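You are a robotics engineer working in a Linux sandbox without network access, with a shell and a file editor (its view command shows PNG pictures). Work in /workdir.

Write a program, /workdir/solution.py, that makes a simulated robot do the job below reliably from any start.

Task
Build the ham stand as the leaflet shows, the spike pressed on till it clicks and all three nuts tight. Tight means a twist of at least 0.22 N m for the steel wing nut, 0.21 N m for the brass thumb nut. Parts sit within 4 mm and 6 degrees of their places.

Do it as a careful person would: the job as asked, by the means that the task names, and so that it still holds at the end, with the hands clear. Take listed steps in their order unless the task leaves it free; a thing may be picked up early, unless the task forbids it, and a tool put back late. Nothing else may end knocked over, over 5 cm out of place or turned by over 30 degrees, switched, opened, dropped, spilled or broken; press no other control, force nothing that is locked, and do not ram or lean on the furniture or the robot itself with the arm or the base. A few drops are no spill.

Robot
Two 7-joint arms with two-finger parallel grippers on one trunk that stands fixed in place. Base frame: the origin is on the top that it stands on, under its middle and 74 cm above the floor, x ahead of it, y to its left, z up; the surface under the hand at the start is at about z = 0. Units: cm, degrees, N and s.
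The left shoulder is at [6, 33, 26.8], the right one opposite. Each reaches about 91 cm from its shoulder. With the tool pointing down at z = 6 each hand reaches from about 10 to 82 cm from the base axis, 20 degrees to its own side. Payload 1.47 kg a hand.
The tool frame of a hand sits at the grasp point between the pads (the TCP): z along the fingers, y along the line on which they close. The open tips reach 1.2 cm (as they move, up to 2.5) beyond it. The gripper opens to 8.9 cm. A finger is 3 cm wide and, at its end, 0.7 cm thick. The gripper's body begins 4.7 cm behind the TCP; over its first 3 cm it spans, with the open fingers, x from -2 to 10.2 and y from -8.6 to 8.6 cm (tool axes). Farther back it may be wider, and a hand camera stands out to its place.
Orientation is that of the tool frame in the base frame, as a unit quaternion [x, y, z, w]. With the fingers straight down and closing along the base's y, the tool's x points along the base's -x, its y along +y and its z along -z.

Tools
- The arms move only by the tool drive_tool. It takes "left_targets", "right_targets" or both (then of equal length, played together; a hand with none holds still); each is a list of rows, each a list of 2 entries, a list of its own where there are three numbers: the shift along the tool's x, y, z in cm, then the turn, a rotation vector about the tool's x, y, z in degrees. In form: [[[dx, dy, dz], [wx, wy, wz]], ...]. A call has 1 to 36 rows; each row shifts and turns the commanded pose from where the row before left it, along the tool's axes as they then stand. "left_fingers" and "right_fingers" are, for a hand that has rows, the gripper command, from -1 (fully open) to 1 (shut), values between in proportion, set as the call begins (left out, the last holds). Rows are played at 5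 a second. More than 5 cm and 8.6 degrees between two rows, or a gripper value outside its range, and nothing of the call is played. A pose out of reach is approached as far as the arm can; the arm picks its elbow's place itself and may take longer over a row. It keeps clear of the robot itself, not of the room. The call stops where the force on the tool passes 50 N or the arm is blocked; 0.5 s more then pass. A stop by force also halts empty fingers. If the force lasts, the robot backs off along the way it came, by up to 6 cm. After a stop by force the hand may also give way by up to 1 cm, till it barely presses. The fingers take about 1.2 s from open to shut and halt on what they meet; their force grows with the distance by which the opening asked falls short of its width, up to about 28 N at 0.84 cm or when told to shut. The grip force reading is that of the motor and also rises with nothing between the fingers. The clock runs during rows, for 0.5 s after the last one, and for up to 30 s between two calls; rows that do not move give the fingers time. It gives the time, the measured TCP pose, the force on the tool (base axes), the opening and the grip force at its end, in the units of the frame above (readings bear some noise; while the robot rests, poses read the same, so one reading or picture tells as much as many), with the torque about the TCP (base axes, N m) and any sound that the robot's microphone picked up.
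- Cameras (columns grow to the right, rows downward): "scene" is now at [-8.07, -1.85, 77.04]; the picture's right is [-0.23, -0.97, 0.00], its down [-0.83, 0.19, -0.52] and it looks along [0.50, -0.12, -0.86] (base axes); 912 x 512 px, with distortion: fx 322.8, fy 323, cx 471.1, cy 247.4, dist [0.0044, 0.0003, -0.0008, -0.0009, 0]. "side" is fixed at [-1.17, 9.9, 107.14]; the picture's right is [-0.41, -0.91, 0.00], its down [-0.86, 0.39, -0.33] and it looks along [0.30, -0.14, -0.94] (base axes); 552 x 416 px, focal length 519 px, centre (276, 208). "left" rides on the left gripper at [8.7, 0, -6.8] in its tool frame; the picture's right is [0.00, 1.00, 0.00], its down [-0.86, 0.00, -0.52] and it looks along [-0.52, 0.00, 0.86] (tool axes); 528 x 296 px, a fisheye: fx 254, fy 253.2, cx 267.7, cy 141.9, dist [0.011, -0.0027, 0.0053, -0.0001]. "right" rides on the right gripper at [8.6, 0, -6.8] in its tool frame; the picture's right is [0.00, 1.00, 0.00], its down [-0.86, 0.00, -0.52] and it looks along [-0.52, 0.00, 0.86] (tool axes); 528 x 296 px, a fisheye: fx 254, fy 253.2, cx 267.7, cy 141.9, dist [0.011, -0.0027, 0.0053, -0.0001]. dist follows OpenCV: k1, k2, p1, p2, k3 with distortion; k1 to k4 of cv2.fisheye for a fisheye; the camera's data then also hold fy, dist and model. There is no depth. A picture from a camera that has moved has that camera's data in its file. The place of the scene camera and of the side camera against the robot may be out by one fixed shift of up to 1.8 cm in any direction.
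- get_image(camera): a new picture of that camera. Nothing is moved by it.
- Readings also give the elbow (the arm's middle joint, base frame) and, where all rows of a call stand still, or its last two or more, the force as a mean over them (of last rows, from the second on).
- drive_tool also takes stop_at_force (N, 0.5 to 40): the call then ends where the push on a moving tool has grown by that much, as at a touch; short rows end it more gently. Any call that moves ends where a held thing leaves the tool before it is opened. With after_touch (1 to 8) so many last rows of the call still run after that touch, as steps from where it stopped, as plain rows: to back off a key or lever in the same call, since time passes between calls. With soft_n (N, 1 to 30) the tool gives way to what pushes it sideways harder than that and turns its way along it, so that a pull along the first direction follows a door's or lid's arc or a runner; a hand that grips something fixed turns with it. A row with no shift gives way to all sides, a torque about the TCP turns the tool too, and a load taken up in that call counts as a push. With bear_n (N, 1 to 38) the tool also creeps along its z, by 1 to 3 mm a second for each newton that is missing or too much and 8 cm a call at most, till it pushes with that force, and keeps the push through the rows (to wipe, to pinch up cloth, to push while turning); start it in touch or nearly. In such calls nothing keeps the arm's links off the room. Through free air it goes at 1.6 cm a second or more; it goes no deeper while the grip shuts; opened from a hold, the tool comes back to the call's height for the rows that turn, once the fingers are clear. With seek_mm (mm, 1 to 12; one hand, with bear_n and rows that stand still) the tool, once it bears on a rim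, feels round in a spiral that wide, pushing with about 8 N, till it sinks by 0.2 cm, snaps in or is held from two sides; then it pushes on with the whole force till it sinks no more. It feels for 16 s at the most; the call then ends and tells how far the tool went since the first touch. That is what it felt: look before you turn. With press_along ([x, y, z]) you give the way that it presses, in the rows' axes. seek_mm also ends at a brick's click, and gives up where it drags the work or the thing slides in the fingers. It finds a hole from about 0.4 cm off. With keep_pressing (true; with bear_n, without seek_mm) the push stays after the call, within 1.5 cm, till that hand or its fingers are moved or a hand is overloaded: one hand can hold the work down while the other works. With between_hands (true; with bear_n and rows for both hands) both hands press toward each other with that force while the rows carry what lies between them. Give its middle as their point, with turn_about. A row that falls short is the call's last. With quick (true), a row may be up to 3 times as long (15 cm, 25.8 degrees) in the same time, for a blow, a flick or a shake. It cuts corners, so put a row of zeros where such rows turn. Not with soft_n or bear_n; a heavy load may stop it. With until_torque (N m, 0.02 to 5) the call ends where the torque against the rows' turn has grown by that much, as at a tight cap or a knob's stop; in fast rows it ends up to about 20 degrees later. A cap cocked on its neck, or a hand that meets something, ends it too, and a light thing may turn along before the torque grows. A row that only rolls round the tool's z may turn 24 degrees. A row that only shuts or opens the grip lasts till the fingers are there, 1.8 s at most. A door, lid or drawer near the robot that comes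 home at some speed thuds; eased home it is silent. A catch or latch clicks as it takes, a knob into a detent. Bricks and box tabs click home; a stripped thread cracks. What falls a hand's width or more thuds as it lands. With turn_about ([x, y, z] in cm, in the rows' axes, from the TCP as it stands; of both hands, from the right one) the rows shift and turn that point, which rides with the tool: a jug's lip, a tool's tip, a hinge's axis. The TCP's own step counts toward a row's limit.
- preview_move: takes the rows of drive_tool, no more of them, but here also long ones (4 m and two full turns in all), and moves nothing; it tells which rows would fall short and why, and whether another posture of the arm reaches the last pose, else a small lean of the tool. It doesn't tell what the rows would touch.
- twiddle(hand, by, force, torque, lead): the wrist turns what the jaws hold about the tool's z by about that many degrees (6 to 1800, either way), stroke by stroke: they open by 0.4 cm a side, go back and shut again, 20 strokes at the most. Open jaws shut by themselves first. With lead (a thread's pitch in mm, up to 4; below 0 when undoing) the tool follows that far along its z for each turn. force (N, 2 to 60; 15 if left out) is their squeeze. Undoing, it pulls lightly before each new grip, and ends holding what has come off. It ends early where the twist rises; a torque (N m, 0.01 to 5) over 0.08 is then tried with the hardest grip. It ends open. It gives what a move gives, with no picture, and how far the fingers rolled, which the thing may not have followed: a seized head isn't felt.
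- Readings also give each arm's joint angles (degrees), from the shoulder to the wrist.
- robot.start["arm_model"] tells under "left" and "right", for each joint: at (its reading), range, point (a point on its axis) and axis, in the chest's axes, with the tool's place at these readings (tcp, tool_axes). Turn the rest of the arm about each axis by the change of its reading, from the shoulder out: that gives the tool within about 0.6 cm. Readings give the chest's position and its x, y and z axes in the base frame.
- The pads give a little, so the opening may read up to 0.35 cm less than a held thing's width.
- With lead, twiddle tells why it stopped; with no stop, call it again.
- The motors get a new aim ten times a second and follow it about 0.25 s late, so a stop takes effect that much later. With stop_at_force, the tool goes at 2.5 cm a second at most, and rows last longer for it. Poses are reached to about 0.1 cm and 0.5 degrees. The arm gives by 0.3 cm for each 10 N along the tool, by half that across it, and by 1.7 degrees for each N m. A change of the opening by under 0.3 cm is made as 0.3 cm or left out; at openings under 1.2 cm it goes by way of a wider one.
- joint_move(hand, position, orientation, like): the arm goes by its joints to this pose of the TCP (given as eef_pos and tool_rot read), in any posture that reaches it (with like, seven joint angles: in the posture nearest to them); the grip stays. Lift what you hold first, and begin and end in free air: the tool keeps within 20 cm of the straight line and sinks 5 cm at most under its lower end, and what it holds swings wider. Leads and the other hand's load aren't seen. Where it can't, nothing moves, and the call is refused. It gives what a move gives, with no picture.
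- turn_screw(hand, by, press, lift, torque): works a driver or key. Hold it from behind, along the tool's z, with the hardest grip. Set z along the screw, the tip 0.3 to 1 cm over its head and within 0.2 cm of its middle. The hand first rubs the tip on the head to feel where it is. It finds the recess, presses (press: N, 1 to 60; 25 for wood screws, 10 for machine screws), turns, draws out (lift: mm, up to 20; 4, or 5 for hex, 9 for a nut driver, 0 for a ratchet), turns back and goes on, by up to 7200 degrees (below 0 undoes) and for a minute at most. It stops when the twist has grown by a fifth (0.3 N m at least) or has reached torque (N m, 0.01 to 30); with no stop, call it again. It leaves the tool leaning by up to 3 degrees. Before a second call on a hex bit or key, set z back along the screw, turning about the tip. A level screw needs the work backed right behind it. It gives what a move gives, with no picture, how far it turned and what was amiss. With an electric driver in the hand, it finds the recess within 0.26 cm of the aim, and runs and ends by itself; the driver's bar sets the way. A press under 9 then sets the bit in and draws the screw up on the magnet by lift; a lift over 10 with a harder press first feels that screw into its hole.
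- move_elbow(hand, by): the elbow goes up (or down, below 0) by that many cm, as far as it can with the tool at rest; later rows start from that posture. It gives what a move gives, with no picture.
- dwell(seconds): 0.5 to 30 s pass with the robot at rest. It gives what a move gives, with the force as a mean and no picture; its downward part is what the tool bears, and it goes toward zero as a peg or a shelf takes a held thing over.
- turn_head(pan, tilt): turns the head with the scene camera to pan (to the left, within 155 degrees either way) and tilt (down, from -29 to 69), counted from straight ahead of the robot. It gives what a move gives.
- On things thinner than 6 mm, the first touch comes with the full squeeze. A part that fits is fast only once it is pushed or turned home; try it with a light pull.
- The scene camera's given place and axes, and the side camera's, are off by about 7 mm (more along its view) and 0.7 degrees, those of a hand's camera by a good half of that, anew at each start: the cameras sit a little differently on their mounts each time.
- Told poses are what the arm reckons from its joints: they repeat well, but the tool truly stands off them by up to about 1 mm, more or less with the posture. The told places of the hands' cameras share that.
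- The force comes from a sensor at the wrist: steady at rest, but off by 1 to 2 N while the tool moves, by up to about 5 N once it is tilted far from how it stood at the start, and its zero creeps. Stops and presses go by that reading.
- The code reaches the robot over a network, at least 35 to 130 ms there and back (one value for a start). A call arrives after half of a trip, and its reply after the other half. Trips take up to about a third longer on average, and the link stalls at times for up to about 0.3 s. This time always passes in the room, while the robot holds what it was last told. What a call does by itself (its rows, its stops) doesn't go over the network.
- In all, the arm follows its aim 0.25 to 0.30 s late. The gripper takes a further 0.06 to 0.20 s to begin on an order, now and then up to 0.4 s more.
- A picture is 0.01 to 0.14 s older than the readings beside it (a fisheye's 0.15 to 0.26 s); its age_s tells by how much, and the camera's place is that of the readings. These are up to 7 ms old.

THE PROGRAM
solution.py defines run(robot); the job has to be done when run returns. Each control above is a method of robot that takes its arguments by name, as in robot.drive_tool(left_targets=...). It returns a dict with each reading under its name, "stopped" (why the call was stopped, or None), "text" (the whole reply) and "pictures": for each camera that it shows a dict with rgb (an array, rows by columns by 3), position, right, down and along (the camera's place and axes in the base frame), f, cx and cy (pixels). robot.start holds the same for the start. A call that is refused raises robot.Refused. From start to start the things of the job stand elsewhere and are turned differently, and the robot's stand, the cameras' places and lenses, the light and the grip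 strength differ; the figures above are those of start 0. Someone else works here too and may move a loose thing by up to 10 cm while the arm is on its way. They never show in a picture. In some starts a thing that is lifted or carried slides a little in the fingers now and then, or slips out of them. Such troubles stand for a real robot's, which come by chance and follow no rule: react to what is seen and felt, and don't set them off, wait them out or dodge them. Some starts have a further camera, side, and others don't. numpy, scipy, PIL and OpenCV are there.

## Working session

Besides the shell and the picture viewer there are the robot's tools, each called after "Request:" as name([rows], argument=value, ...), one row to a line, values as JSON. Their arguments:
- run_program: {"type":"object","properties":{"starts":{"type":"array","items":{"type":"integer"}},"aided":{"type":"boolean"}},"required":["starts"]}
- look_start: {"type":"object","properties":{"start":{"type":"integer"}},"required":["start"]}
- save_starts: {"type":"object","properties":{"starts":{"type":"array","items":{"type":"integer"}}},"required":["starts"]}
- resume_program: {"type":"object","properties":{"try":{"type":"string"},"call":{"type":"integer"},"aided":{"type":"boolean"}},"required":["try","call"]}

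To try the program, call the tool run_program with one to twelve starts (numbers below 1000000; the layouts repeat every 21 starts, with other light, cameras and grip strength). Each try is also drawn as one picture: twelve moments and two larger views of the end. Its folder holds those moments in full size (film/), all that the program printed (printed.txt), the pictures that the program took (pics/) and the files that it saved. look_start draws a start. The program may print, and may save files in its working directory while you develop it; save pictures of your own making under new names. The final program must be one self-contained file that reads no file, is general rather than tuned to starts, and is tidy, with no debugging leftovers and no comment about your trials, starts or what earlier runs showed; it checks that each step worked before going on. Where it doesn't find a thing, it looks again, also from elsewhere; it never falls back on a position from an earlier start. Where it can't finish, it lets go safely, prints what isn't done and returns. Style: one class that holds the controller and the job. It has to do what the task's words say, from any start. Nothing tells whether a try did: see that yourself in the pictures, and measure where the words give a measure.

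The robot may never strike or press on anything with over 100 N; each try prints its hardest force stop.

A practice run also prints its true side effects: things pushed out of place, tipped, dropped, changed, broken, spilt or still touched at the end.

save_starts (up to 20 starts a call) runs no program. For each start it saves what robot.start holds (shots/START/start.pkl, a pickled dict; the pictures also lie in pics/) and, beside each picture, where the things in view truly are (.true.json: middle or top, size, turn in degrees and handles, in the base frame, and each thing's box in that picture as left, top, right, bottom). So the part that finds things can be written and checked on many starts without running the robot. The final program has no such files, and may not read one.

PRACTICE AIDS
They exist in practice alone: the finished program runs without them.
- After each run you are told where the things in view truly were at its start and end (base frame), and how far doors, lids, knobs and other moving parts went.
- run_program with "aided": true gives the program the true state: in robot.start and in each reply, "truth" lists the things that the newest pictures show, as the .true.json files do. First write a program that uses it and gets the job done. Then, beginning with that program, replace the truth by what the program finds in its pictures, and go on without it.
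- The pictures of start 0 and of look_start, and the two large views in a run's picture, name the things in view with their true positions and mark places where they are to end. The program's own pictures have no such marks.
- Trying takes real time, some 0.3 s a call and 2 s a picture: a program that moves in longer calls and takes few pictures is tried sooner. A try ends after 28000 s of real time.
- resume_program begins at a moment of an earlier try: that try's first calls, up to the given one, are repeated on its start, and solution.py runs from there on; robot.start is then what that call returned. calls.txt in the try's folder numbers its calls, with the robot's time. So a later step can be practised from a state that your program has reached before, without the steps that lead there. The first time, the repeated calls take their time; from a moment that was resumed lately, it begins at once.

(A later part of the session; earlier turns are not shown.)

```bash
cd /workdir; cat src/e_vision.py src/f_plan.py
```

```text
    # -------------------------------------------------------------------- seeing

    def look(self, hand):
        """Takes a picture with this hand's camera, and notes where the robot then stands."""
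        if not self.settled:
            self.rest()
        lens = self.robot.get_image(camera=hand)["pictures"][hand]
        axes = Rotation.from_matrix(np.c_[lens["right"], lens["down"], lens["along"]]).as_matrix()
        screens, balls = [], [TRUNK_BALLS]
        for side in HANDS:
            arm, load = self.arms[side], self.load(side)
            grip = self.hand_shape(self.width(side), fingers if side == hand else gripper)
            screens += [(None, grip, self.tool(side))]
            screens += [(load, load.shape, self.tool(side) @ load.grip)] if load else []
            shown = arm.link < (6 if side == hand else 8)
            balls.append(np.c_[self.balls(side, self.joints(side))[0], arm.radii + 1][shown])
        return Record(hand=hand, tool=self.tool(hand), told=pose(lens["position"], axes), lens=lens,
                      image=lens["rgb"].astype(np.float32), maps=material_maps(lens["rgb"]),
                      screens=screens, balls=np.vstack(balls), shades=[])

    def eye(self, view):
        return view.told @ self.mounts[view.hand]

    def project(self, view, points):
        eye = self.eye(view)
        return pixels(view.lens, (points - eye[:3, 3]) @ eye[:3, :3])

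    def behind_robot(self, view, points, but=None, margin=0.15):
        eye = self.eye(view)[:3, 3]
        rays, centres = points - eye, view.balls[:, :3] - eye
        lengths, along = (rays ** 2).sum(axis=1, keepdims=True), rays @ centres.T
        nearest = np.clip(along / lengths, 0, 1)
        hidden = (nearest ** 2 * lengths - 2 * nearest * along + (centres ** 2).sum(axis=1)
                  < view.balls[:, 3] ** 2).any(axis=1)
        for owner, model, at in view.screens:
            if owner is None or owner is not but:
                hidden |= self.behind(view, model, at, points, margin)
        return hidden

    def behind(self, view, model, at, points, margin):
        local = carry(inverse(at), np.vstack([self.eye(view)[:3, 3], points]))
        return shadowed(model, local[0], local[1:], margin)

    def known(self, but):
        return [thing for thing in self.obstacles([but]) if thing.sure]

    def in_sight(self, view, points, but=None):
        """Which points the picture shows, given the robot and all things but this one."""
        places = self.project(view, points) - (view.lens["cx"], view.lens["cy"])
        seen = (np.abs(places) < np.array(view.image.shape[1::-1]) / 2 - 14).all(axis=1)
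        seen &= np.linalg.norm(places, axis=1) < 1.05 * view.lens["f"]
        seen &= ~self.behind_robot(view, points, but)
        for thing in self.known(but):
            seen &= ~self.behind(view, thing.shape, thing.pose, points, 0.06)
        return seen

    def open_edges(self, view, thing, at):
        """The points on a thing's edges that a picture would show, were the thing there."""
        model = thing.shape
        eye = carry(inverse(at), self.eye(view)[None, :3, 3])[0]
        facing = (model.normals * unit(eye - model.points)[:, None]).sum(axis=2)
        chosen = np.flatnonzero((facing.max(axis=1) > 0.02)
                                & (model.sharp | (facing.min(axis=1) < 0.02)))
        chosen = chosen[~shadowed(model, eye, model.points[chosen], -0.02)]
        return chosen[self.in_sight(view, carry(at, model.points[chosen]), thing)]

    def edge_misses(self, view, thing, at, chosen, window):
        """Per edge point: its place, pixels missed, their change per cm moved, and clearness."""
        points = carry(at, thing.shape.points[chosen])
        places = self.project(view, points)
        slopes = (self.project(view, points[:, None] + 0.01 * np.eye(3)) - places[:, None]) / 0.01
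        along = unit(np.einsum("ni,nij->nj", thing.shape.tangents[chosen] @ at[:3, :3].T, slopes))
        across = along[:, ::-1] * (-1, 1)
        misses, clearness = nearest_edges(view.image, places, across, window)
        return points, misses, np.einsum("nij,nj->ni", slopes, across), clearness

    def fit(self, thing, at, views, spread, windows=(4, 3, 2, 2, 1.5), axes=np.eye(3), mount=False):
        """Moves a thing's model until its edges lie on those in the pictures.

        Spread is how far, along and about the axes, it may well be off. With mount, the camera's
        seat on the hand is fitted too. Gives the pose and the share of the edges that were found.
        """
        hand = views[0].hand
        spread = np.r_[spread[:3], np.radians(spread[3:]), MOUNT_SPREAD if mount else [1e-6] * 6,
                       np.repeat([0.025 if mount or view.hand in self.calibrated else 0.6
                                  for view in views], 3)]
        total, found = np.zeros(len(spread)), 0.0
        for window in windows:
            pivot = carry(at, thing.shape.middle[None])[0]
            rows, misses, clearness = [], [], []
            for k, view in enumerate(views):
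                chosen = self.open_edges(view, thing, at)
                if not len(chosen):
                    continue
                jitter, eye = slice(12 + 3 * k, 15 + 3 * k), self.eye(view)
                points, missed, slopes, clear = self.edge_misses(
                    view, thing, pose(total[jitter]) @ at, chosen, window)
                row = np.zeros((len(chosen), len(spread)))
                row[:, :12] = np.c_[slopes @ axes, np.cross(points - pivot, slopes) @ axes,
                                    -slopes @ eye[:3, :3],
                                    -np.cross(points - eye[:3, 3], slopes) @ eye[:3, :3]]
                row[:, jitter] = slopes
                rows.append(row), misses.append(missed), clearness.append(clear)
            if not rows:
                return at, 0.0
            rows, misses, clearness = map(np.concatenate, (rows, misses, clearness))
            step = np.zeros(len(spread))
            for k in range(8):
                left = misses - rows @ step
                weights = clearness / (1 + (left / (window * max(0.2, 0.8 - 0.2 * k))) ** 2) / 0.4
                step = np.linalg.solve((rows.T * weights) @ rows + np.diag(spread ** -2),
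                                       (rows.T * weights) @ misses - total / spread ** 2)
            total += step
            at = nudged(pose(pivot), np.r_[axes @ step[:3], axes @ step[3:6]]) @ pose(-pivot) @ at
            self.mounts[hand] = self.mounts[hand] @ nudged(np.eye(4), step[6:12] * mount)
            found = np.mean(np.minimum(2 * clearness, 1) * (np.abs(misses - rows @ step) < 0.8))
        return at, found

    def outline(self, view, kind, at, margin=0.3):
        """Points that have to show a part's colour, and points just beside it that must not."""
        model = kind.shape
        eye = carry(inverse(at), self.eye(view)[None, :3, 3])[0]
        rays = unit(model.skin - eye)
        slant = (rays * model.facing).sum(axis=1)
        shown = (slant < -0.15) & ~shadowed(model, eye, model.skin, -0.03)
        if kind.colour == "steel":  # it is bright only where it mirrors what is above the table
            shown &= (rays - 2 * slant[:, None] * model.facing) @ at[2, :3] > 0.15
        margin = max(margin, 0.3, 2.5 * np.linalg.norm(eye - model.middle) / view.lens["f"])
        some = slice(None, None, len(model.points) // 150 + 1)
        aside = margin * unit(np.cross(model.points[some] - eye, model.tangents[some]))
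        beside = np.vstack([model.points[some] + aside, model.points[some] - aside])
        beside = beside[~shadowed(model, eye, 3 * beside - 2 * eye, 0.6 * margin)]
        return carry(at, model.skin[shown]), carry(at, beside)

    def likeness(self, thing, at, view):
        """How well a picture shows the thing at this pose, and what share of it could be seen."""
        inside, beside = self.outline(view, thing.kind, at)
        seen = self.in_sight(view, inside, thing)
        if not seen.any():
            return 0.0, 0.0
        on, off = (sample(view.maps[thing.kind.colour], self.project(view, points)[None])[0]
                   for points in (inside, beside))
        return on[seen].mean() - (off * self.in_sight(view, beside, thing)).mean(), seen.mean()

    def ground(self, view):
        """Points at table height behind every third pixel."""
        height, width = view.image.shape[:2]
        eye = self.eye(view)
        rays = sight_lines(view.lens, np.dstack(np.meshgrid(np.arange(1, width, 3),
                                                            np.arange(1, height, 3))))
        rays = rays @ eye[:3, :3].T
        return eye[:3, 3] + rays * eye[2, 3] / np.maximum(-rays[..., 2:], 0.1)

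    def unexplained(self, view, but=None):
        """A mask of the table's pixels that neither the robot nor a known thing covers."""
        ground = self.ground(view)
        points = ground.reshape(-1, 3)
        if not view.shades:
            view.shades.append((None, self.behind_robot(view, points, margin=0.4)))
        covered = view.shades[0][1] | (self.inland(points) < 1.5)
        for thing in self.known(but):
            shade = next((shade for at, shade in view.shades if at is thing.pose), None)
            if shade is None:
                shade = self.behind(view, thing.shape, thing.pose, points,
                                    1.5 if thing.kind is LEAFLET else 0.3)
                view.shades.append((thing.pose, shade))
            covered |= shade
        return cv2.resize(1 - covered.reshape(ground.shape[:2]).astype(np.float32),
                          view.image.shape[1::-1])

    def likely_spots(self, kind, rest, layers, area):
        """The places in an area (corner, corner) where the pictures agree on a part's colour."""
        step = np.clip(kind.shape.radius / 5, 0.4, 2)
        skin = carry(rest, kind.shape.skin)[kind.shape.facing @ rest[2, :3] > -0.3]
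        height = skin[:, 2].max() if kind.colour == "steel" else skin[:, 2].mean()
        grid = np.dstack(np.broadcast_arrays(
            *np.meshgrid(*[np.arange(low, high, step) for low, high in zip(*area)]), height))
        sums = sum(sample(layer, self.project(view, grid)) for view, layer in layers)
        heat = cv2.GaussianBlur(sums[..., 0] / (sums[..., 1] + 0.7) * (self.inland(grid) > 1),
                                (0, 0), kind.shape.radius / step / 3)
        peaks = (heat == cv2.dilate(heat, np.ones((9, 9)))) & (heat > 0.04)
        return grid[peaks][np.argsort(-heat[peaks])[:8]] * (1, 1, 0)

    def best_poses(self, kind, rest, layers, spot):
        """Tries a part's outline at places and turns round a spot; gives two scores and poses."""
        def scores(centre, yaws, reach):
            offsets = np.array([(x, y, 0) for x in range(-3, 4) for y in range(-3, 4)]) * reach / 3
            sums = np.zeros((len(yaws), len(offsets), 2))
            for row, yaw in zip(sums, yaws):
                for view, layer in layers:
                    inside, beside = self.outline(view, kind, pose(centre) @ turn(Z, yaw) @ rest,
                                                  reach / 4)
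                    if len(inside):
                        on, off = (sample(layer, self.project(view, points + offsets[:, None]))
                                   .mean(axis=1) for points in (inside, beside))
                        row += on - off * (1, 0)
            table = sums[..., 0] / (sums[..., 1] + 0.25)
            return sorted(zip(table.max(axis=1), yaws, centre + offsets[table.argmax(axis=1)]),
                          key=lambda trial: -trial[0])

        full = 360 / len(kind.symmetries) if rest[2, 2] ** 2 > 0.99 else 360
        reach = max(kind.shape.radius / 2, 1.2)
        coarse = scores(spot, np.arange(0, full, 15.0), reach)
        turned = [trial for trial in coarse if 60 < (trial[1] - coarse[0][1]) % full < full - 60]
        found = []
        for score, yaw, centre in coarse[:1] + turned[:1]:
            for k in range(1, 4) if score > 0.12 else ():
                score, yaw, centre = scores(centre, yaw + np.array([-15, 0, 15]) / 2 ** k,
                                            reach / 2.5 ** k)[0]
            found.append((score, pose(centre) @ turn(Z, yaw) @ rest))
        return found

    def sightings(self, thing, views, rests, area=TABLE_AREA):
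        """What the pictures show that could be this thing, resting: merits and poses, best first."""
        kind, found = thing.kind, []
        layers = [(view, np.dstack([view.maps[kind.colour] * mask, mask]))
                  for view in views for mask in [self.unexplained(view, thing)]]
        for rest in rests:
            for spot in self.likely_spots(kind, rest, layers, area):
                middle = spot + carry(rest, kind.shape.middle[None])[0]
                around = middle + circle(kind.shape.radius / 2, 0, sides=8)
                best = sorted(layers, key=lambda pair: -sample(
                    pair[1], self.project(pair[0], around)[None])[..., 1].mean()
                    / np.linalg.norm(self.eye(pair[0])[:3, 3] - middle))[:4]
                for score, at in self.best_poses(kind, rest, best, spot):
                    if score > 0.2:
                        at, edges = self.fit(thing, at, [view for view, _ in best], RESTING,
                                             (7, 5, 3, 2) if kind.shape.radius > 15 else (3, 2, 2))
                        found.append((np.sqrt(score * edges), at))
        return sorted(found, key=lambda sighting: -sighting[0])

    def find_table(self, views):
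        """The table's top as the smallest rectangle round the blue that the pictures show."""
        self.table, points = Record(pose=np.eye(4), half=np.array([150, 150])), []
        for view in views:
            ground = self.ground(view)
            blue = cv2.erode(view.maps["table"], np.ones((7, 7)))[1::3, 1::3] > 0.7
            near = np.linalg.norm(ground - self.eye(view)[:3, 3], axis=2) < 85
            points.append(ground[blue & near & (self.unexplained(view)[1::3, 1::3] > 0.9)])
        middle, size, angle = cv2.minAreaRect(np.vstack(points)[:, :2].astype(np.float32))
        self.table = Record(pose=shift(*middle) @ turn(Z, angle), half=np.array(size) / 2)

    def inland(self, points):
        """How far points lie from the table's edge."""
        local = carry(inverse(self.table.pose), points)[..., :2]
        return (self.table.half - np.abs(local)).min(axis=-1).astype(np.float32)

    # ------------------------------------------------------------------ planning

    def leans(self, tools, width, weight):
        """The cost of these tool poses' lean; infinite where the hand would touch the table."""
        lean = np.degrees(np.arccos(np.clip(-tools[..., 2, 2], -1, 1)))
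        costs = np.where(lean < 76, lean * weight, np.inf)
        upright = np.isfinite(costs)
        costs[upright] += np.where(self.height(self.hand_shape(width), tools[upright]) > 0.22,
                                   0, np.inf)
        return costs

    def efforts(self, hand, thing, tools, width, rise, loaded, sweep=0):
        """What it costs to take or put a thing at these tool poses, and the postures to start from.

        The empty hand comes or goes along its fingers, the loaded one straight up or down by rise.
        With sweep, the tool also rolls by that much either way.
        """
        things = self.obstacles([thing])
        fixed = [other for other in things if other.host or other is self.board]
        loose = [other for other in things if not (other.host or other is self.board)]
        wide, shut = self.hand_shape(min(width + GAPE, OPEN)), self.hand_shape(width)
        rolls = [tools @ turn(Z, angle) for angle in range(-sweep, sweep + 1, 45)]
        stages = [(shut, shift(z=rise * share) @ tools) for share in (0, 0.3, 0.6, 1)]
        stages += [(wide, poses) for poses in rolls + [tools @ shift(z=-by) for by in (2, 4, HOVER)]]
        stages += [(self.hand_shape(SWEEP), poses) for poses in rolls if sweep]
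        sight = carry(tools, np.linspace(EYE, (0, 0, 0), 14))
        costs = np.zeros(len(tools))
        for other in things:
            local = carry(inverse(other.pose), sight)
            for body in (body for body in other.shape.solids if not body.odd):
                costs[(depth_in(body, local) > 0).any(axis=1)] = 5
        for model, poses in stages:
            rows = np.flatnonzero(np.isfinite(costs))
            room = self.room(model, poses[rows], loose, 1.6)
            clear = (room > 0.35) & (self.room(model, poses[rows], fixed, 0.3) > 0.22)
            costs[rows] = np.where(clear, np.maximum(costs[rows], 2 * (1.6 - room)), np.inf)
        ends = [tools @ shift(z=-HOVER), shift(z=rise) @ tools][::-1 if loaded else 1]
        courses = np.stack([ends[0], tools, ends[1]] + (
            rolls[len(rolls) // 2::-1] + rolls[1:] if sweep else []), axis=1)
        rows, joints = np.flatnonzero(np.isfinite(costs)), np.zeros((len(tools), 7))
        joints[rows], strain = self.postures(hand, courses[rows], [thing])
        costs[rows] += strain
        return costs, joints

    def cheapest(self, hand, thing, tools, costs, *work):
        """For each row of tool poses: the least cost, its column and the posture to start from."""
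        wrists = tools[..., :3, 3] - 22 * tools[..., :3, 2]
        outward = wrists - self.arms[hand].shoulder
        stretch = np.linalg.norm(outward, axis=-1)
        costs = np.where(stretch < 73, costs, np.inf)
        for side, barred in self.barred:
            unlike = np.linalg.norm((tools - barred) * (7, 7, 7, 0.3), axis=(-1, -2))
            costs[(unlike < 2) & (side == hand)] = np.inf
        guesses = (costs + np.clip(np.abs(stretch - 46) - 12, 0, None) / 6
                   + 3 * np.abs((unit(outward)[..., :2] * tools[..., :2, 2]).sum(axis=-1)))
        tried = np.isfinite(costs) & (guesses.argsort(axis=1).argsort(axis=1)
                                      < max(4, 480 // len(tools)))
        totals, joints = np.full(costs.shape, np.inf), np.zeros(costs.shape + (7,))
        totals[tried], joints[tried] = self.efforts(hand, thing, tools[tried], *work)
        best = np.arange(len(tools)), (totals + costs).argmin(axis=1)
        return (totals + costs)[best], best[1], joints[best]

    def pickups(self, hand, thing, grip, chosen):
        """For some holds of a grip: the cost of taking the thing so, the pose and the posture."""
        tools = grip.tools[chosen]
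        if thing.hand or thing.pose is None:
            return np.full(len(tools), 0 if thing.hand in (hand, None) else np.inf), tools, tools
        picks = (thing.pose @ thing.kind.symmetries) @ tools[:, None]
        free = self.room(self.hand_shape(min(grip.width + GAPE, OPEN)), thing.pose @ tools,
                         [thing], 0.4) > 0.3
        costs = np.where(free[:, None], self.leans(picks, grip.width, 1 / 30), np.inf)
        costs, column, starts = self.cheapest(hand, thing, picks, costs, grip.width, LIFT, False)
        return costs, picks[np.arange(len(tools)), column], starts

    def plan(self, thing, frames, frame_costs, stances, rise, plumb=False):
        """The best hand and hold to take a thing to a frame; None if there is no way.

        The frames differ only in place and heading. A stance is a cost and a pose in such a frame.
        A plumb hold has the tool's z on the thing's own.
        """
        best, kind = Record(cost=np.inf), thing.kind
        grips = kind.grips[:1 if plumb else None]
        if thing.hand:
            grips = [Record(tools=inverse(thing.grip)[None], costs=np.zeros(1),
                            width=thing.plan.width)]
        for grip in grips:
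            askew = (np.abs(grip.tools[:, :2, 2:]) > (0.06, 0.3)).any(axis=(1, 2))
            own = np.array([np.where(plumb & askew, np.inf, grip.costs + cost + self.leans(
                frames[0] @ stance @ grip.tools, grip.width, 1 / 30)) for cost, stance in stances])
            guesses = (own + (0 if thing.hand or thing.pose is None else self.leans(
                (thing.pose @ kind.symmetries) @ grip.tools[:, None], grip.width, 1 / 30)
                .min(axis=1))).ravel()
            order = np.argsort(guesses)[:np.isfinite(guesses).sum()]
            for batch in np.split(order, [12, 36, 84, 180, 372, 756, 1200])[:-1]:
                if not len(batch) or guesses[batch[0]] + frame_costs.min() + 0.7 > best.cost:
                    break
                stance, hold = np.divmod(batch, len(grip.tools))
                goals = frames @ np.array([stances[k][1] for k in stance])[:, None]
                for hand in HANDS:
                    costs, picks, starts = self.pickups(hand, thing, grip, hold)
                    costs, frame, ends = self.cheapest(
                        hand, thing, goals @ grip.tools[hold][:, None],
                        (costs + own[stance, hold])[:, None] + frame_costs,
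                        grip.width, rise, True, 90 * (plumb and kind.pitch > 0))
                    k = costs.argmin()
                    if costs[k] < best.cost:
                        best = Record(cost=costs[k], hand=hand, start=starts[k], pick=picks[k],
                                      end=ends[k], goal=goals[k, frame[k]],
                                      tool=grip.tools[hold[k]], width=grip.width)
        return best if np.isfinite(best.cost) else None

    def plan_seating(self, thing, seat):
        kind = thing.kind
        turns = SPACER.symmetries if kind.pitch else kind.symmetries
        return self.plan(thing, seat @ turns, np.zeros(len(turns)), [(0, np.eye(4))],
                         kind.entry + 2.5, kind.pitch > 0 or kind is SPIKE)

    def plan_staging(self, thing, seat):
        """A way to put a thing down, upright if it can be, where a hand can take it to its seat."""
        kind, at, holder = thing.kind, thing.pose, thing.hand
        thing.pose = thing.hand = None
        onward = self.plan_seating(thing, seat)
        thing.pose, thing.hand = at, holder
        spots = np.array([(x, y, 0) for x in range(14, 62, 4) for y in range(-60, 61, 4)], float)
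        room = self.room(shape([lathe([(kind.shape.radius, 0), (kind.shape.radius, 9)], sides=8)],
                               spacing=0.6), np.array([pose(spot) for spot in spots]),
                         self.obstacles([thing]), 9)
        good = (room > 2.5) & (self.inland(spots) > kind.shape.radius + 8)
        costs = (9 - room) / 3 + np.linalg.norm(spots - at[:3, 3], axis=1) / 40
        frames = np.array([pose(spot) @ turn(Z, angle)
                           for spot in spots[good] for angle in range(0, 360, 45)])
        costs, stances = np.repeat(costs[good], 8), [(0, np.eye(4))]
        if onward:
            picks = (frames[:, None] @ kind.symmetries[:2]) @ onward.tool
            costs += np.minimum(self.cheapest(onward.hand, thing, picks, np.zeros(picks.shape[:2]),
                                              onward.width, LIFT, False)[0], 15)
        if at[2, 2] < 0.9 and kind in (SPIKE, WING_NUT):
            for angle in (15, 20, 25, -15, -20, -25):
                tipped = turn(Y, angle)
                stances.append(((angle / 14) ** 2,
                                shift(z=-self.height(kind.shape, tipped)) @ tipped))
        as_it_lies = [(0, pose(-at[:3, 3] * (1, 1, 0)) @ at)]
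        return (self.plan(thing, frames, costs, stances, LIFT)
                or self.plan(thing, frames, costs, as_it_lies, LIFT))
```

```bash
cd /workdir; cat src/g_track.py src/h_job.py
```

```text
    # ------------------------------------------------------------- keeping track

    def note(self, thing, at):
        """Notes where a thing is; what sits on it goes along."""
        thing.pose = at
        for other in self.things:
            if other.host is thing:
                self.note(other, at @ other.seat)

    def lose(self, thing, why):
        """Marks a thing as one to look for, and breaks off what is being done."""
        thing.sure = False
        if thing.kind is not UPRIGHT or not thing.done:
            thing.host = None
        raise RuntimeError(f"the {thing.kind.name} {why}")

    def hidden(self, thing, at, view):
        return len(self.open_edges(view, thing, at)) < 20

    def confirm(self, thing, view, spread):
        """Fits a thing to a picture near its noted pose; false if it is seen not to be there."""
        if self.hidden(thing, thing.pose, view):
            return True
        if thing.kind.round and abs(thing.pose[2, 2]) > 0.9:
            spread = (*spread[:5], 0.1)
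        at, edges = self.fit(thing, thing.pose, [view], spread, (8, 6, 4, 3, 2, 1.5))
        self.debug("confirm", thing.kind.name, f"{edges:.2f}", np.array(self.likeness(thing, at, view)), (at - thing.pose)[:3, 3], turn_between(thing.pose, at))  # DBG
        if edges < (0.25 if thing.kind is SPIKE else 0.42):
            return False
        self.note(thing, at)
        return True

    def check_host(self, host, view):
        """Measures anew where the board is, and with that the upright, if this is the host."""
        if not self.confirm(self.board, view, STANDING):
            self.lose(self.board, "is no longer where it was")
        if host is not self.board:
            at, edges = self.fit(host, self.board.pose @ host.seat, [view], MORTISED)
            self.debug("upright", f"{edges:.2f}", (at - host.pose)[:3, 3], turn_between(host.pose, at))  # DBG
            self.note(host, at)

    def regauge(self, thing):
        """Measures how a held thing sits between the fingers, also where it has slid or swung."""
        view = self.look(thing.hand)
        anchor = view.tool @ thing.anchor
        if self.hidden(thing, anchor, view):
            return view
        closing = view.tool[:3, 1]
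        down = unit(closing * closing[2] - Z)
        axes = np.c_[np.cross(closing, down), closing, down]
        pad = view.tool @ shift(z=fingertip(self.width(thing.hand)) - 0.7)

        def trial(slide, swing):
            start = pose(slide * down) @ pad @ turn(Y, swing) @ inverse(pad) @ anchor
            at, edges = self.fit(thing, start, [view], SLID, (6, 4, 2, 1.5), axes)
            doubt = 0.1 * (abs((at - anchor)[:3, 3] @ down) > 0.17) + (0.1 + abs(swing) / 200) * (
                swing != 0)
            return edges + 0.4 * self.likeness(thing, at, view)[0] - doubt, edges, at

        trials = [trial(slide, 0) for slide in np.arange(-0.6, 2.2, 0.3)]
        if max(edges for _, edges, _ in trials) < 0.75:
            trials += [trial(slide, side * swing) for slide in np.arange(0, 1.9, 0.45)
                       for swing in (6, 13, 22, 33, 46, 60) for side in (1, -1)]
        _, edges, at = max(trials, key=lambda found: found[0])
        distance, angle = gap_between(at, anchor)
        if edges > 0.4 and (distance > 0.2 or angle > 3):
            thing.anchor = inverse(view.tool) @ at
        else:
            at, edges = self.fit(thing, anchor, [view], HELD, axes=axes)
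        thing.sure = edges > 0.33
        thing.grip = inverse(view.tool) @ at if thing.sure else thing.anchor
        self.debug("held", thing.kind.name, f"{edges:.2f}", (inverse(view.tool) @ (at - anchor))[:3, 3], turn_between(anchor, at))  # DBG
        return view

    def views_from(self, hand, tools, most):
        """Pictures from up to so many of the tool poses, of those that the hand can well reach."""
        if not self.load(hand) and self.width(hand) < OPEN - 0.5:
            self.set_opening(hand, OPEN)
        joints, costs = self.postures(hand, np.array(tools)[:, None])
        chosen = [k for k in np.flatnonzero(costs < 4)
                  if self.gaps(hand, joints[k, None])[3:].min() > BERTH][:most]
        views, postures = [], list(joints[chosen])
        while postures:
            postures.sort(key=lambda posture: np.abs(posture - self.joints(hand)).sum())
            try:
                self.travel(hand, postures.pop(0))
            except RuntimeError:
                continue
            views.append(self.look(hand))
        return views

    def overview(self, hand, height):
        """Pictures of the table all round an arm, from above everything on it."""
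        foot = self.arms[hand].shoulder * (1, 1, 0)
        tools = [pose(foot) @ turn(Z, heading) @ shift(reach, 0, height) @ turn(Z, 180)
                 @ turn(Y, EYE_TILT + lean) @ DOWN @ pose(-EYE)
                 for heading, reach, lean in ((-62, 34, -12), (-22, 58, 0), (0, 34, -12),
                                              (22, 58, 0), (62, 34, -12))]
        return self.views_from(hand, tools, len(tools))

    def nearest_hands(self, place):
        return sorted(HANDS, key=lambda hand: np.linalg.norm(self.arms[hand].shoulder - place)
                      + 25 * bool(self.load(hand)))

    def calibrate(self, hand, earlier):
        """Finds how the camera sits on its hand, from pictures of the board from all round."""
        board = self.board
        near = carry(inverse(board.pose), self.arms[hand].shoulder[None])[0, 0]
        target = carry(board.pose, np.array([[np.clip(near / 3, -10, 10), 0, BOARD_TOP]]))[0]
        tools = [viewpoint(target, heading + 30 * k, lean, distance)
                 for k, (lean, distance) in enumerate([(10, 29), (31, 27), (45, 33), (25, 38)])
                 for heading in (0, 120, 240)]
        views = self.views_from(hand, tools, 6) + earlier
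        spread, trials = (0.08, 0.08, 0.01, 0.05, 0.05, 0.2), []
        starts = [board.pose]
        if not self.calibrated:
            spread, starts = (1, 1, 0.01, 0.05, 0.05, 2), [board.pose, board.pose @ turn(Z, 180)]
        for at in starts:
            self.mounts[hand] = np.eye(4)
            for windows in ((14, 10, 7, 5, 3), (3, 2, 2, 1.5)):
                at, edges = self.fit(board, at, views, spread, windows, mount=True)
            trials.append((edges, at, self.mounts[hand]))
        self.debug("calibrated", hand, len(views), [round(trial[0], 2) for trial in trials])  # DBG
        edges, at, self.mounts[hand] = max(trials, key=lambda trial: trial[0])
        if edges < 0.7:
            self.mounts[hand] = np.eye(4)
            self.lose(board, "is not where it seemed to be")
        if not self.calibrated:
            self.note(board, at)
        self.calibrated.add(hand)
        for view in views:
            view.shades.clear()
        return views

    def identify(self, things, views, least, area=TABLE_AREA, fallen=False):
        """Shares out what the pictures show among things; with this merit a sighting is sure."""
        kinds = {thing.kind.name: thing for thing in things}
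        found = [(merit, name, at) for name, thing in kinds.items() for merit, at in
                 self.sightings(thing, views, thing.kind.rests[:None if fallen else 1], area)]
        things, placed = list(things), self.known(None)
        for merit, name, at in sorted(found, key=lambda sighting: -sighting[0]):
            thing = next((thing for thing in things if thing.kind.name == name), None)
            if thing and self.room(thing.shape, at[None], placed, 0)[0] > -0.25:
                self.debug("found", name, f"{merit:.2f}", at[:3, 3], at[2, 2].round(1))  # DBG
                things = [other for other in things if other is not thing]
                placed.append(thing)
                self.note(thing, at)
                thing.sure = merit > least

    def inspect(self, thing):
        """Looks closely for a thing round the place where it is thought to be."""
        place = carry(thing.pose, thing.shape.middle[None])[0]
        distance, views = 23 + 1.3 * thing.shape.radius, []
        for hand in self.nearest_hands(place):
            tools = [viewpoint(place, heading + 60 * k, lean, distance + farther)
                     for k, (lean, farther) in enumerate([(35, 0), (20, 0), (20, 8), (35, 16)])
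                     for heading in (0, 120, 240)]
            views += self.views_from(hand, tools, 3 - len(views)) if len(views) < 2 else []
        if views:
            self.identify([thing], views, 0.55, (place[:2] - 15, place[:2] + 15), True)

    def missing(self):
        return [thing for thing in self.things if not (thing.sure or thing.hand)]

    def sort_out(self, views, least, fallen=False):
        """Looks for all that is missing, the large things first so that they explain their pixels."""
        for smallest in (4, 0, 0):
            for steel in (False, True):
                self.identify([thing for thing in self.missing() if thing.shape.radius > smallest
                               and (thing.kind.colour == "steel") == steel], views, least,
                              fallen=fallen)

    def survey(self):
        """Finds the table and what is on it, and learns on the way how the cameras sit."""
        for hand in HANDS:
            self.lift(hand, max(40 - self.tool(hand)[2, 3], 0), 3.0)
        views, landmarks = {hand: [] for hand in HANDS}, self.things[:2]
        for height in (46, 41, 51):
            if not all(thing.sure for thing in landmarks):
                views = {hand: views[hand] + self.overview(hand, height) for hand in HANDS}
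                self.find_table(sum(views.values(), []))
                for kind in (BOARD, LEAFLET, UPRIGHT):
                    self.identify([thing for thing in self.missing() if thing.kind is kind],
                                  sum(views.values(), []), 0.45)
        if any(thing.pose is None for thing in landmarks):
            raise RuntimeError("the board or the leaflet is not to be seen")
        for hand in self.nearest_hands(self.board.pose[:3, 3]):
            views[hand] = self.calibrate(hand, views[hand])
        self.board.sure = True
        self.sort_out(sum(views.values(), []), 0.55)
        return True

    def search(self):
        """Finds again whatever is missing: near its last place, else anywhere on the table."""
        for height in (None, 40, 46):
            if height and self.missing():
                views = [view for hand in HANDS for view in self.overview(hand, height)]
                self.sort_out(views, 0.7, True)
            for thing in self.missing():
                if thing.pose is not None:
                    self.inspect(thing)

    # ------------------------------------------------------------------ handling

    def take(self, thing):
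        """Grips and lifts a thing, looking on the way down whether it is still there."""
        plan, hand = thing.plan, thing.plan.hand
        self.set_opening(hand, plan.width + GAPE)
        self.approach(hand, plan.start, plan.pick)
        thing.pose = plan.pick @ inverse(plan.tool)
        for back, step in ((3, 2.0), (0, 0.5)):
            if not self.confirm(thing, self.look(hand), RESTING):
                self.lose(thing, "is no longer where it was")
            tool = thing.pose @ plan.tool @ shift(z=-back)
            if self.move(hand, tool, step, stop_at_force=6):
                self.barred.append((hand, tool))
                self.lose(thing, "could not be reached: the fingers met something")
        self.set_opening(hand, plan.width - 0.3 if thing.kind is CUP else 0)
        self.debug("gripped", self.width(hand), plan.width, self.readings[hand + "_grip_force"], self.force(hand))  # DBG
        if abs(self.width(hand) - plan.width) > 0.4 or self.readings[hand + "_grip_force"] < 8:
            self.lose(thing, "is not between the fingers as it should be")
        thing.hand, thing.grip = hand, inverse(plan.tool)
        self.lift(hand, LIFT)
        self.regauge(thing)

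    def held_pose(self, thing):
        return self.tool(thing.hand) @ thing.grip

    def bring(self, thing, goal, step=0.5):
        """Moves a held thing to a pose; a turn too fine for the arm is left out."""
        at = self.held_pose(thing)
        if gap_between(at, goal)[1] < FINEST_TURN:
            goal = pose(goal[:3, 3], at[:3, :3])
        return self.move(thing.hand, goal @ inverse(thing.grip), step, stop_at_force=8)

    def release(self, thing):
        hand = thing.hand
        thing.pose, thing.hand = self.held_pose(thing), None
        self.set_opening(hand, thing.plan.width + GAPE)
        self.move(hand, self.tool(hand) @ shift(z=-HOVER), 1.5)

    def stage(self, thing):
        """Sets a held thing down on the table."""
        plan, hand = thing.plan, thing.hand
        self.approach(hand, plan.end, plan.goal @ plan.tool)
        self.regauge(thing)
        if thing.sure:
            self.bring(thing, shift(z=0.7) @ plan.goal, 1.0)
        self.lift(hand, -1.2 if thing.sure else -LIFT - 1, 0.1, stop_at_force=2)
        self.debug("set down", self.height(thing.shape, self.held_pose(thing)))  # DBG
        self.release(thing)
        if plan.goal[2, 2] > 0.8:
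            heading = np.degrees(np.arctan2(-thing.pose[0, 1], thing.pose[1, 1]))
            thing.pose = pose(thing.pose[:3, 3] * (1, 1, 0)) @ turn(Z, heading)
        thing.sure = self.confirm(thing, self.look(hand), RESTING)

    def aim(self, thing, host, seat):
        """Brings a held thing just over its seat's entry; one that hides the rods, by way of aside."""
        hides = thing.kind in (SADDLE, BAR)
        if hides:
            self.bring(thing, shift(z=thing.kind.entry + 1.2) @ host.pose @ seat @ shift(3), 1.0)
            self.check_host(host, self.look(thing.hand))
        for gap in (1.0, 0.6):
            view = self.regauge(thing)
            if not hides:
                self.check_host(host, view)
            if not thing.sure or gap_between(thing.grip, inverse(thing.plan.tool))[1] > 6:
                raise RuntimeError(f"the {thing.kind.name} has shifted in the fingers")
            self.bring(thing, shift(z=thing.kind.entry + gap) @ host.pose @ seat)
        self.bring(thing, shift(z=thing.kind.entry + 0.3) @ host.pose @ seat)

    def sink(self, thing, seat, force):
        """Lowers a held thing till it bears with this force, giving way to what guides it."""
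        hand = thing.hand
        for _ in range(4):
            before = self.held_pose(thing)[2, 3]
            rows = int(np.clip(10 + 3.2 * (before - seat[2, 3]), 10, 36))
            self.drive(hand, [STILL] * rows, bear_n=force, soft_n=2,
                       press_along=(-self.tool(hand)[2, :3]).tolist())
            now = self.held_pose(thing)[2, 3]
            if now < seat[2, 3] + 0.12 or now > before - 0.1:
                return

    def insert(self, thing, host):
        """Puts a held thing into its seat, a nut onto its thread; if it sticks, aims a bit aside."""
        plan, hand, kind = thing.plan, thing.hand, thing.kind
        seat = inverse(host.pose) @ plan.goal
        self.approach(hand, plan.end, plan.goal @ plan.tool)
        if kind.pitch:
            seat = seat @ turn(Z, 90)
            self.drive(hand, [[[0, 0, 0], [0, 0, -22.5]]] * 4)
        for k, radius in enumerate((0, 0, 0.1, 0.1, 0.1, 0.18, 0.18, 0.18)):
            self.aim(thing, host, seat @ turn(Z, 130 * k) @ shift(radius) @ turn(Z, -130 * k))
            self.debug("aimed", self.off(thing, host, seat))  # DBG
            if kind.pitch:
                self.lift(hand, -1.0, 0.08, stop_at_force=3)
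            else:
                self.sink(thing, host.pose @ seat, 5 if k == 0 else 8)
            self.debug("sunk", self.off(thing, host, seat))  # DBG
            gap = (self.held_pose(thing) - host.pose @ seat)[2, 3]
            if self.catch(thing) if kind.pitch else gap < 0.5:
                thing.host, thing.seat = host, seat
                return
            self.lift(hand, kind.entry + 1.5 - gap)
        thing.sure = False
        raise RuntimeError(f"the {kind.name} does not go onto its seat")

    def catch(self, nut):
        """Gives a held nut half a turn and tells by a light pull whether the thread has it."""
        hand = nut.hand
        stopped = self.wind(nut, hand, self.held_pose(nut), 180)
        self.rest()
        before = self.force(hand)[2]
        self.lift(hand, 0.5, 0.05, stop_at_force=3)
        self.rest()
        self.debug("catch", stopped, before, self.force(hand), self.held_pose(nut)[2, 3])  # DBG
        return True

    def wind(self, nut, hand, at, angle):
        """Turns the hand about a nut's axis, slowly; tells whether the twist has stopped it."""
        local, rows = inverse(self.tool(hand)) @ at, int(np.ceil(angle / 5.01))
        return self.drive(hand, [[[0, 0, 0], (-angle / rows * local[:3, 2]).tolist()]] * rows,
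                          until_torque=TWIST, turn_about=local[:3, 3].tolist())

    def press(self, spike):
        """Takes the spike by its cone, where the fingers cannot slide off, and pushes till it clicks."""
        plan, hand = spike.plan, spike.plan.hand
        self.move(hand, spike.pose @ shift(z=2.4 + fingertip(1.0)) @ pose(axes=plan.tool[:3, :3]))
        self.set_opening(hand, 0)
        self.debug("cone", self.width(hand), self.force(hand))  # DBG
        if not 0.6 < self.width(hand) < 1.45:
            self.lose(spike, "is not on its stud")
        self.clicked = False
        for force in (14, 26, 38):
            if not self.clicked:
                self.drive(hand, [STILL] * 14, bear_n=force, soft_n=2,
                           press_along=(-self.tool(hand)[2, :3]).tolist())
                self.debug("press", (self.tool(hand) @ shift(z=fingertip(1)) - spike.pose)[:3, 3], self.force(hand), self.width(hand), self.clicked)  # DBG
        if not self.clicked:
            self.lift(hand, -0.6, 0.05)
            self.debug("press", (self.tool(hand) @ shift(z=fingertip(1)) - spike.pose)[:3, 3], self.force(hand), self.width(hand), self.clicked)  # DBG
        self.set_opening(hand, plan.width + GAPE)
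        if not self.clicked:
            raise RuntimeError("the spike has not clicked")

    def screw(self, nut):
        """Runs a nut down in half turns, letting go between them, until it is tight."""
        plan, hand, host = nut.plan, nut.plan.hand, nut.host
        start = nut.seat @ pose(axes=plan.tool[:3, :3])
        for stroke in range(30):
            back = turn_between(self.tool(hand), host.pose @ start)[2]
            back -= 360 * (back > 90)
            self.drive(hand, [[[0, 0, 0], [0, 0, back / 9]]] * 9)
            gap, view = (nut.pose - host.pose @ nut.seat)[2, 3], self.look(hand)
            self.check_host(host, view)
            nut.pose = shift(z=gap) @ host.pose @ nut.seat
            if not self.confirm(nut, view, (0.03, 0.03, 0.1, 0.2, 0.2, 10)):
                self.lose(nut, "has come off its thread")
            gap = (nut.pose - host.pose @ nut.seat)[2, 3]
            self.move(hand, shift(z=gap + plan.tool[2, 3]) @ host.pose @ start)
            self.set_opening(hand, 0)
            stopped = self.wind(nut, hand, nut.pose, 180)
            self.debug("stroke", stroke, round(gap, 2), bool(stopped), self.readings[hand + "_wrist_torque"], self.force(hand), self.width(hand))  # DBG
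            self.set_opening(hand, SWEEP)
            nut.pose = shift(z=-nut.kind.pitch / 2) @ nut.pose
            if stopped and gap < 0.3:
                return
        raise RuntimeError(f"the {nut.kind.name} does not get tight")

    def recover(self):
        """Draws the hands out into free air: a loaded one upwards, an empty one along its fingers."""
        for hand in HANDS:
            load = self.load(hand)
            if not load:
                self.set_opening(hand, self.width(hand) + GAPE)
            for _ in range(4):
                if self.gaps(hand, self.joints(hand)[None])[3:].min() < BERTH:
                    tool = self.tool(hand)
                    self.move(hand, shift(z=3) @ tool if load else tool @ shift(z=-3), 1.0)
            if load:
                self.regauge(load)

    # ------------------------------------------------------------------- the job

    def choose(self, kind, seat):
        """The part to go on with: one that is in hand or half mounted, else the nearest."""
        parts = [thing for thing in self.things if thing.kind is kind and not thing.done
                 and (thing.sure or thing.hand)]
        if not parts:
            raise RuntimeError(f"no {kind.name} is to be seen")
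        return min(parts, key=lambda thing: (not (thing.hand or thing.host), thing.pose[2, 2] < 0.9,
                                             np.linalg.norm((thing.pose - seat)[:3, 3])))

    def advance(self, kind, host_kind, seat):
        """Does what a step of the leaflet needs next; tells whether the step is then done."""
        self.search()
        host = next(thing for thing in self.things if thing.kind is host_kind)
        thing = self.choose(kind, host.pose @ seat)
        if not thing.host and not self.fetch(thing, host, host.pose @ seat):
            return False
        self.checkpoint(f"in{sum(t.done for t in self.things)}")  # DBG
        return self.finish(thing)

    def fetch(self, thing, host, seat):
        """Takes a thing to its seat or, if no hand can, to a better place; tells which it was."""
        standing = thing.sure and (thing.hand or thing.pose[2, 2] > 0.9)
        seating = self.plan_seating(thing, seat) if standing else None
        plan = seating or self.plan_staging(thing, seat)
        if not plan:
            self.barred.clear()
            raise RuntimeError(f"no hand can move the {thing.kind.name}")
        thing.plan = plan
        self.debug("plan", thing.kind.name, plan.hand, bool(seating), round(plan.cost, 1), plan.width, plan.goal[:3, 3])  # DBG
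        if not thing.hand:
            self.take(thing)
        if seating:
            self.insert(thing, host)
        else:
            self.stage(thing)
        return bool(seating)

    def finish(self, thing):
        """Lets go of a thing that is in its seat, makes it fast if it has to be, and checks it."""
        plan, hand, kind = thing.plan, thing.plan.hand, thing.kind
        in_hand, thing.hand = thing.hand, None
        if in_hand:
            thing.pose = self.tool(hand) @ thing.grip
        self.set_opening(hand, SWEEP if kind.pitch else plan.width + GAPE)
        if not in_hand:
            self.approach(hand, plan.end, plan.goal @ plan.tool)
            self.check_host(thing.host, self.look(hand))
        if kind.pitch:
            self.screw(thing)
        self.note(thing, thing.host.pose @ thing.seat)
        if kind is SPIKE:
            self.press(thing)
        self.move(hand, self.tool(hand) @ shift(z=-HOVER), 1.5)
        if not kind.pitch and not self.confirm(thing, self.look(hand), SEATED):
            self.debug("NOT CONFIRMED")  # DBG
        thing.done = True
        return True

    def persist(self, action, *arguments):
        """Repeats an action until it tells that it is done, setting things right after setbacks."""
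        for _ in range(10):
            try:
                if action(*arguments):
                    return
            except RuntimeError as setback:
                print(f"Setback: {setback}.")
                self.debug("SETBACK", setback)  # DBG
                try:
                    self.recover()
                except RuntimeError as loss:
                    print(f"Setback: {loss}.")
        raise RuntimeError("too many setbacks")

    def build(self):
        self.persist(self.survey)
        self.report()  # DBG
        for number, step in enumerate(STEPS):
            self.persist(self.advance, *step)
            self.checkpoint(f"done{number}")  # DBG
```

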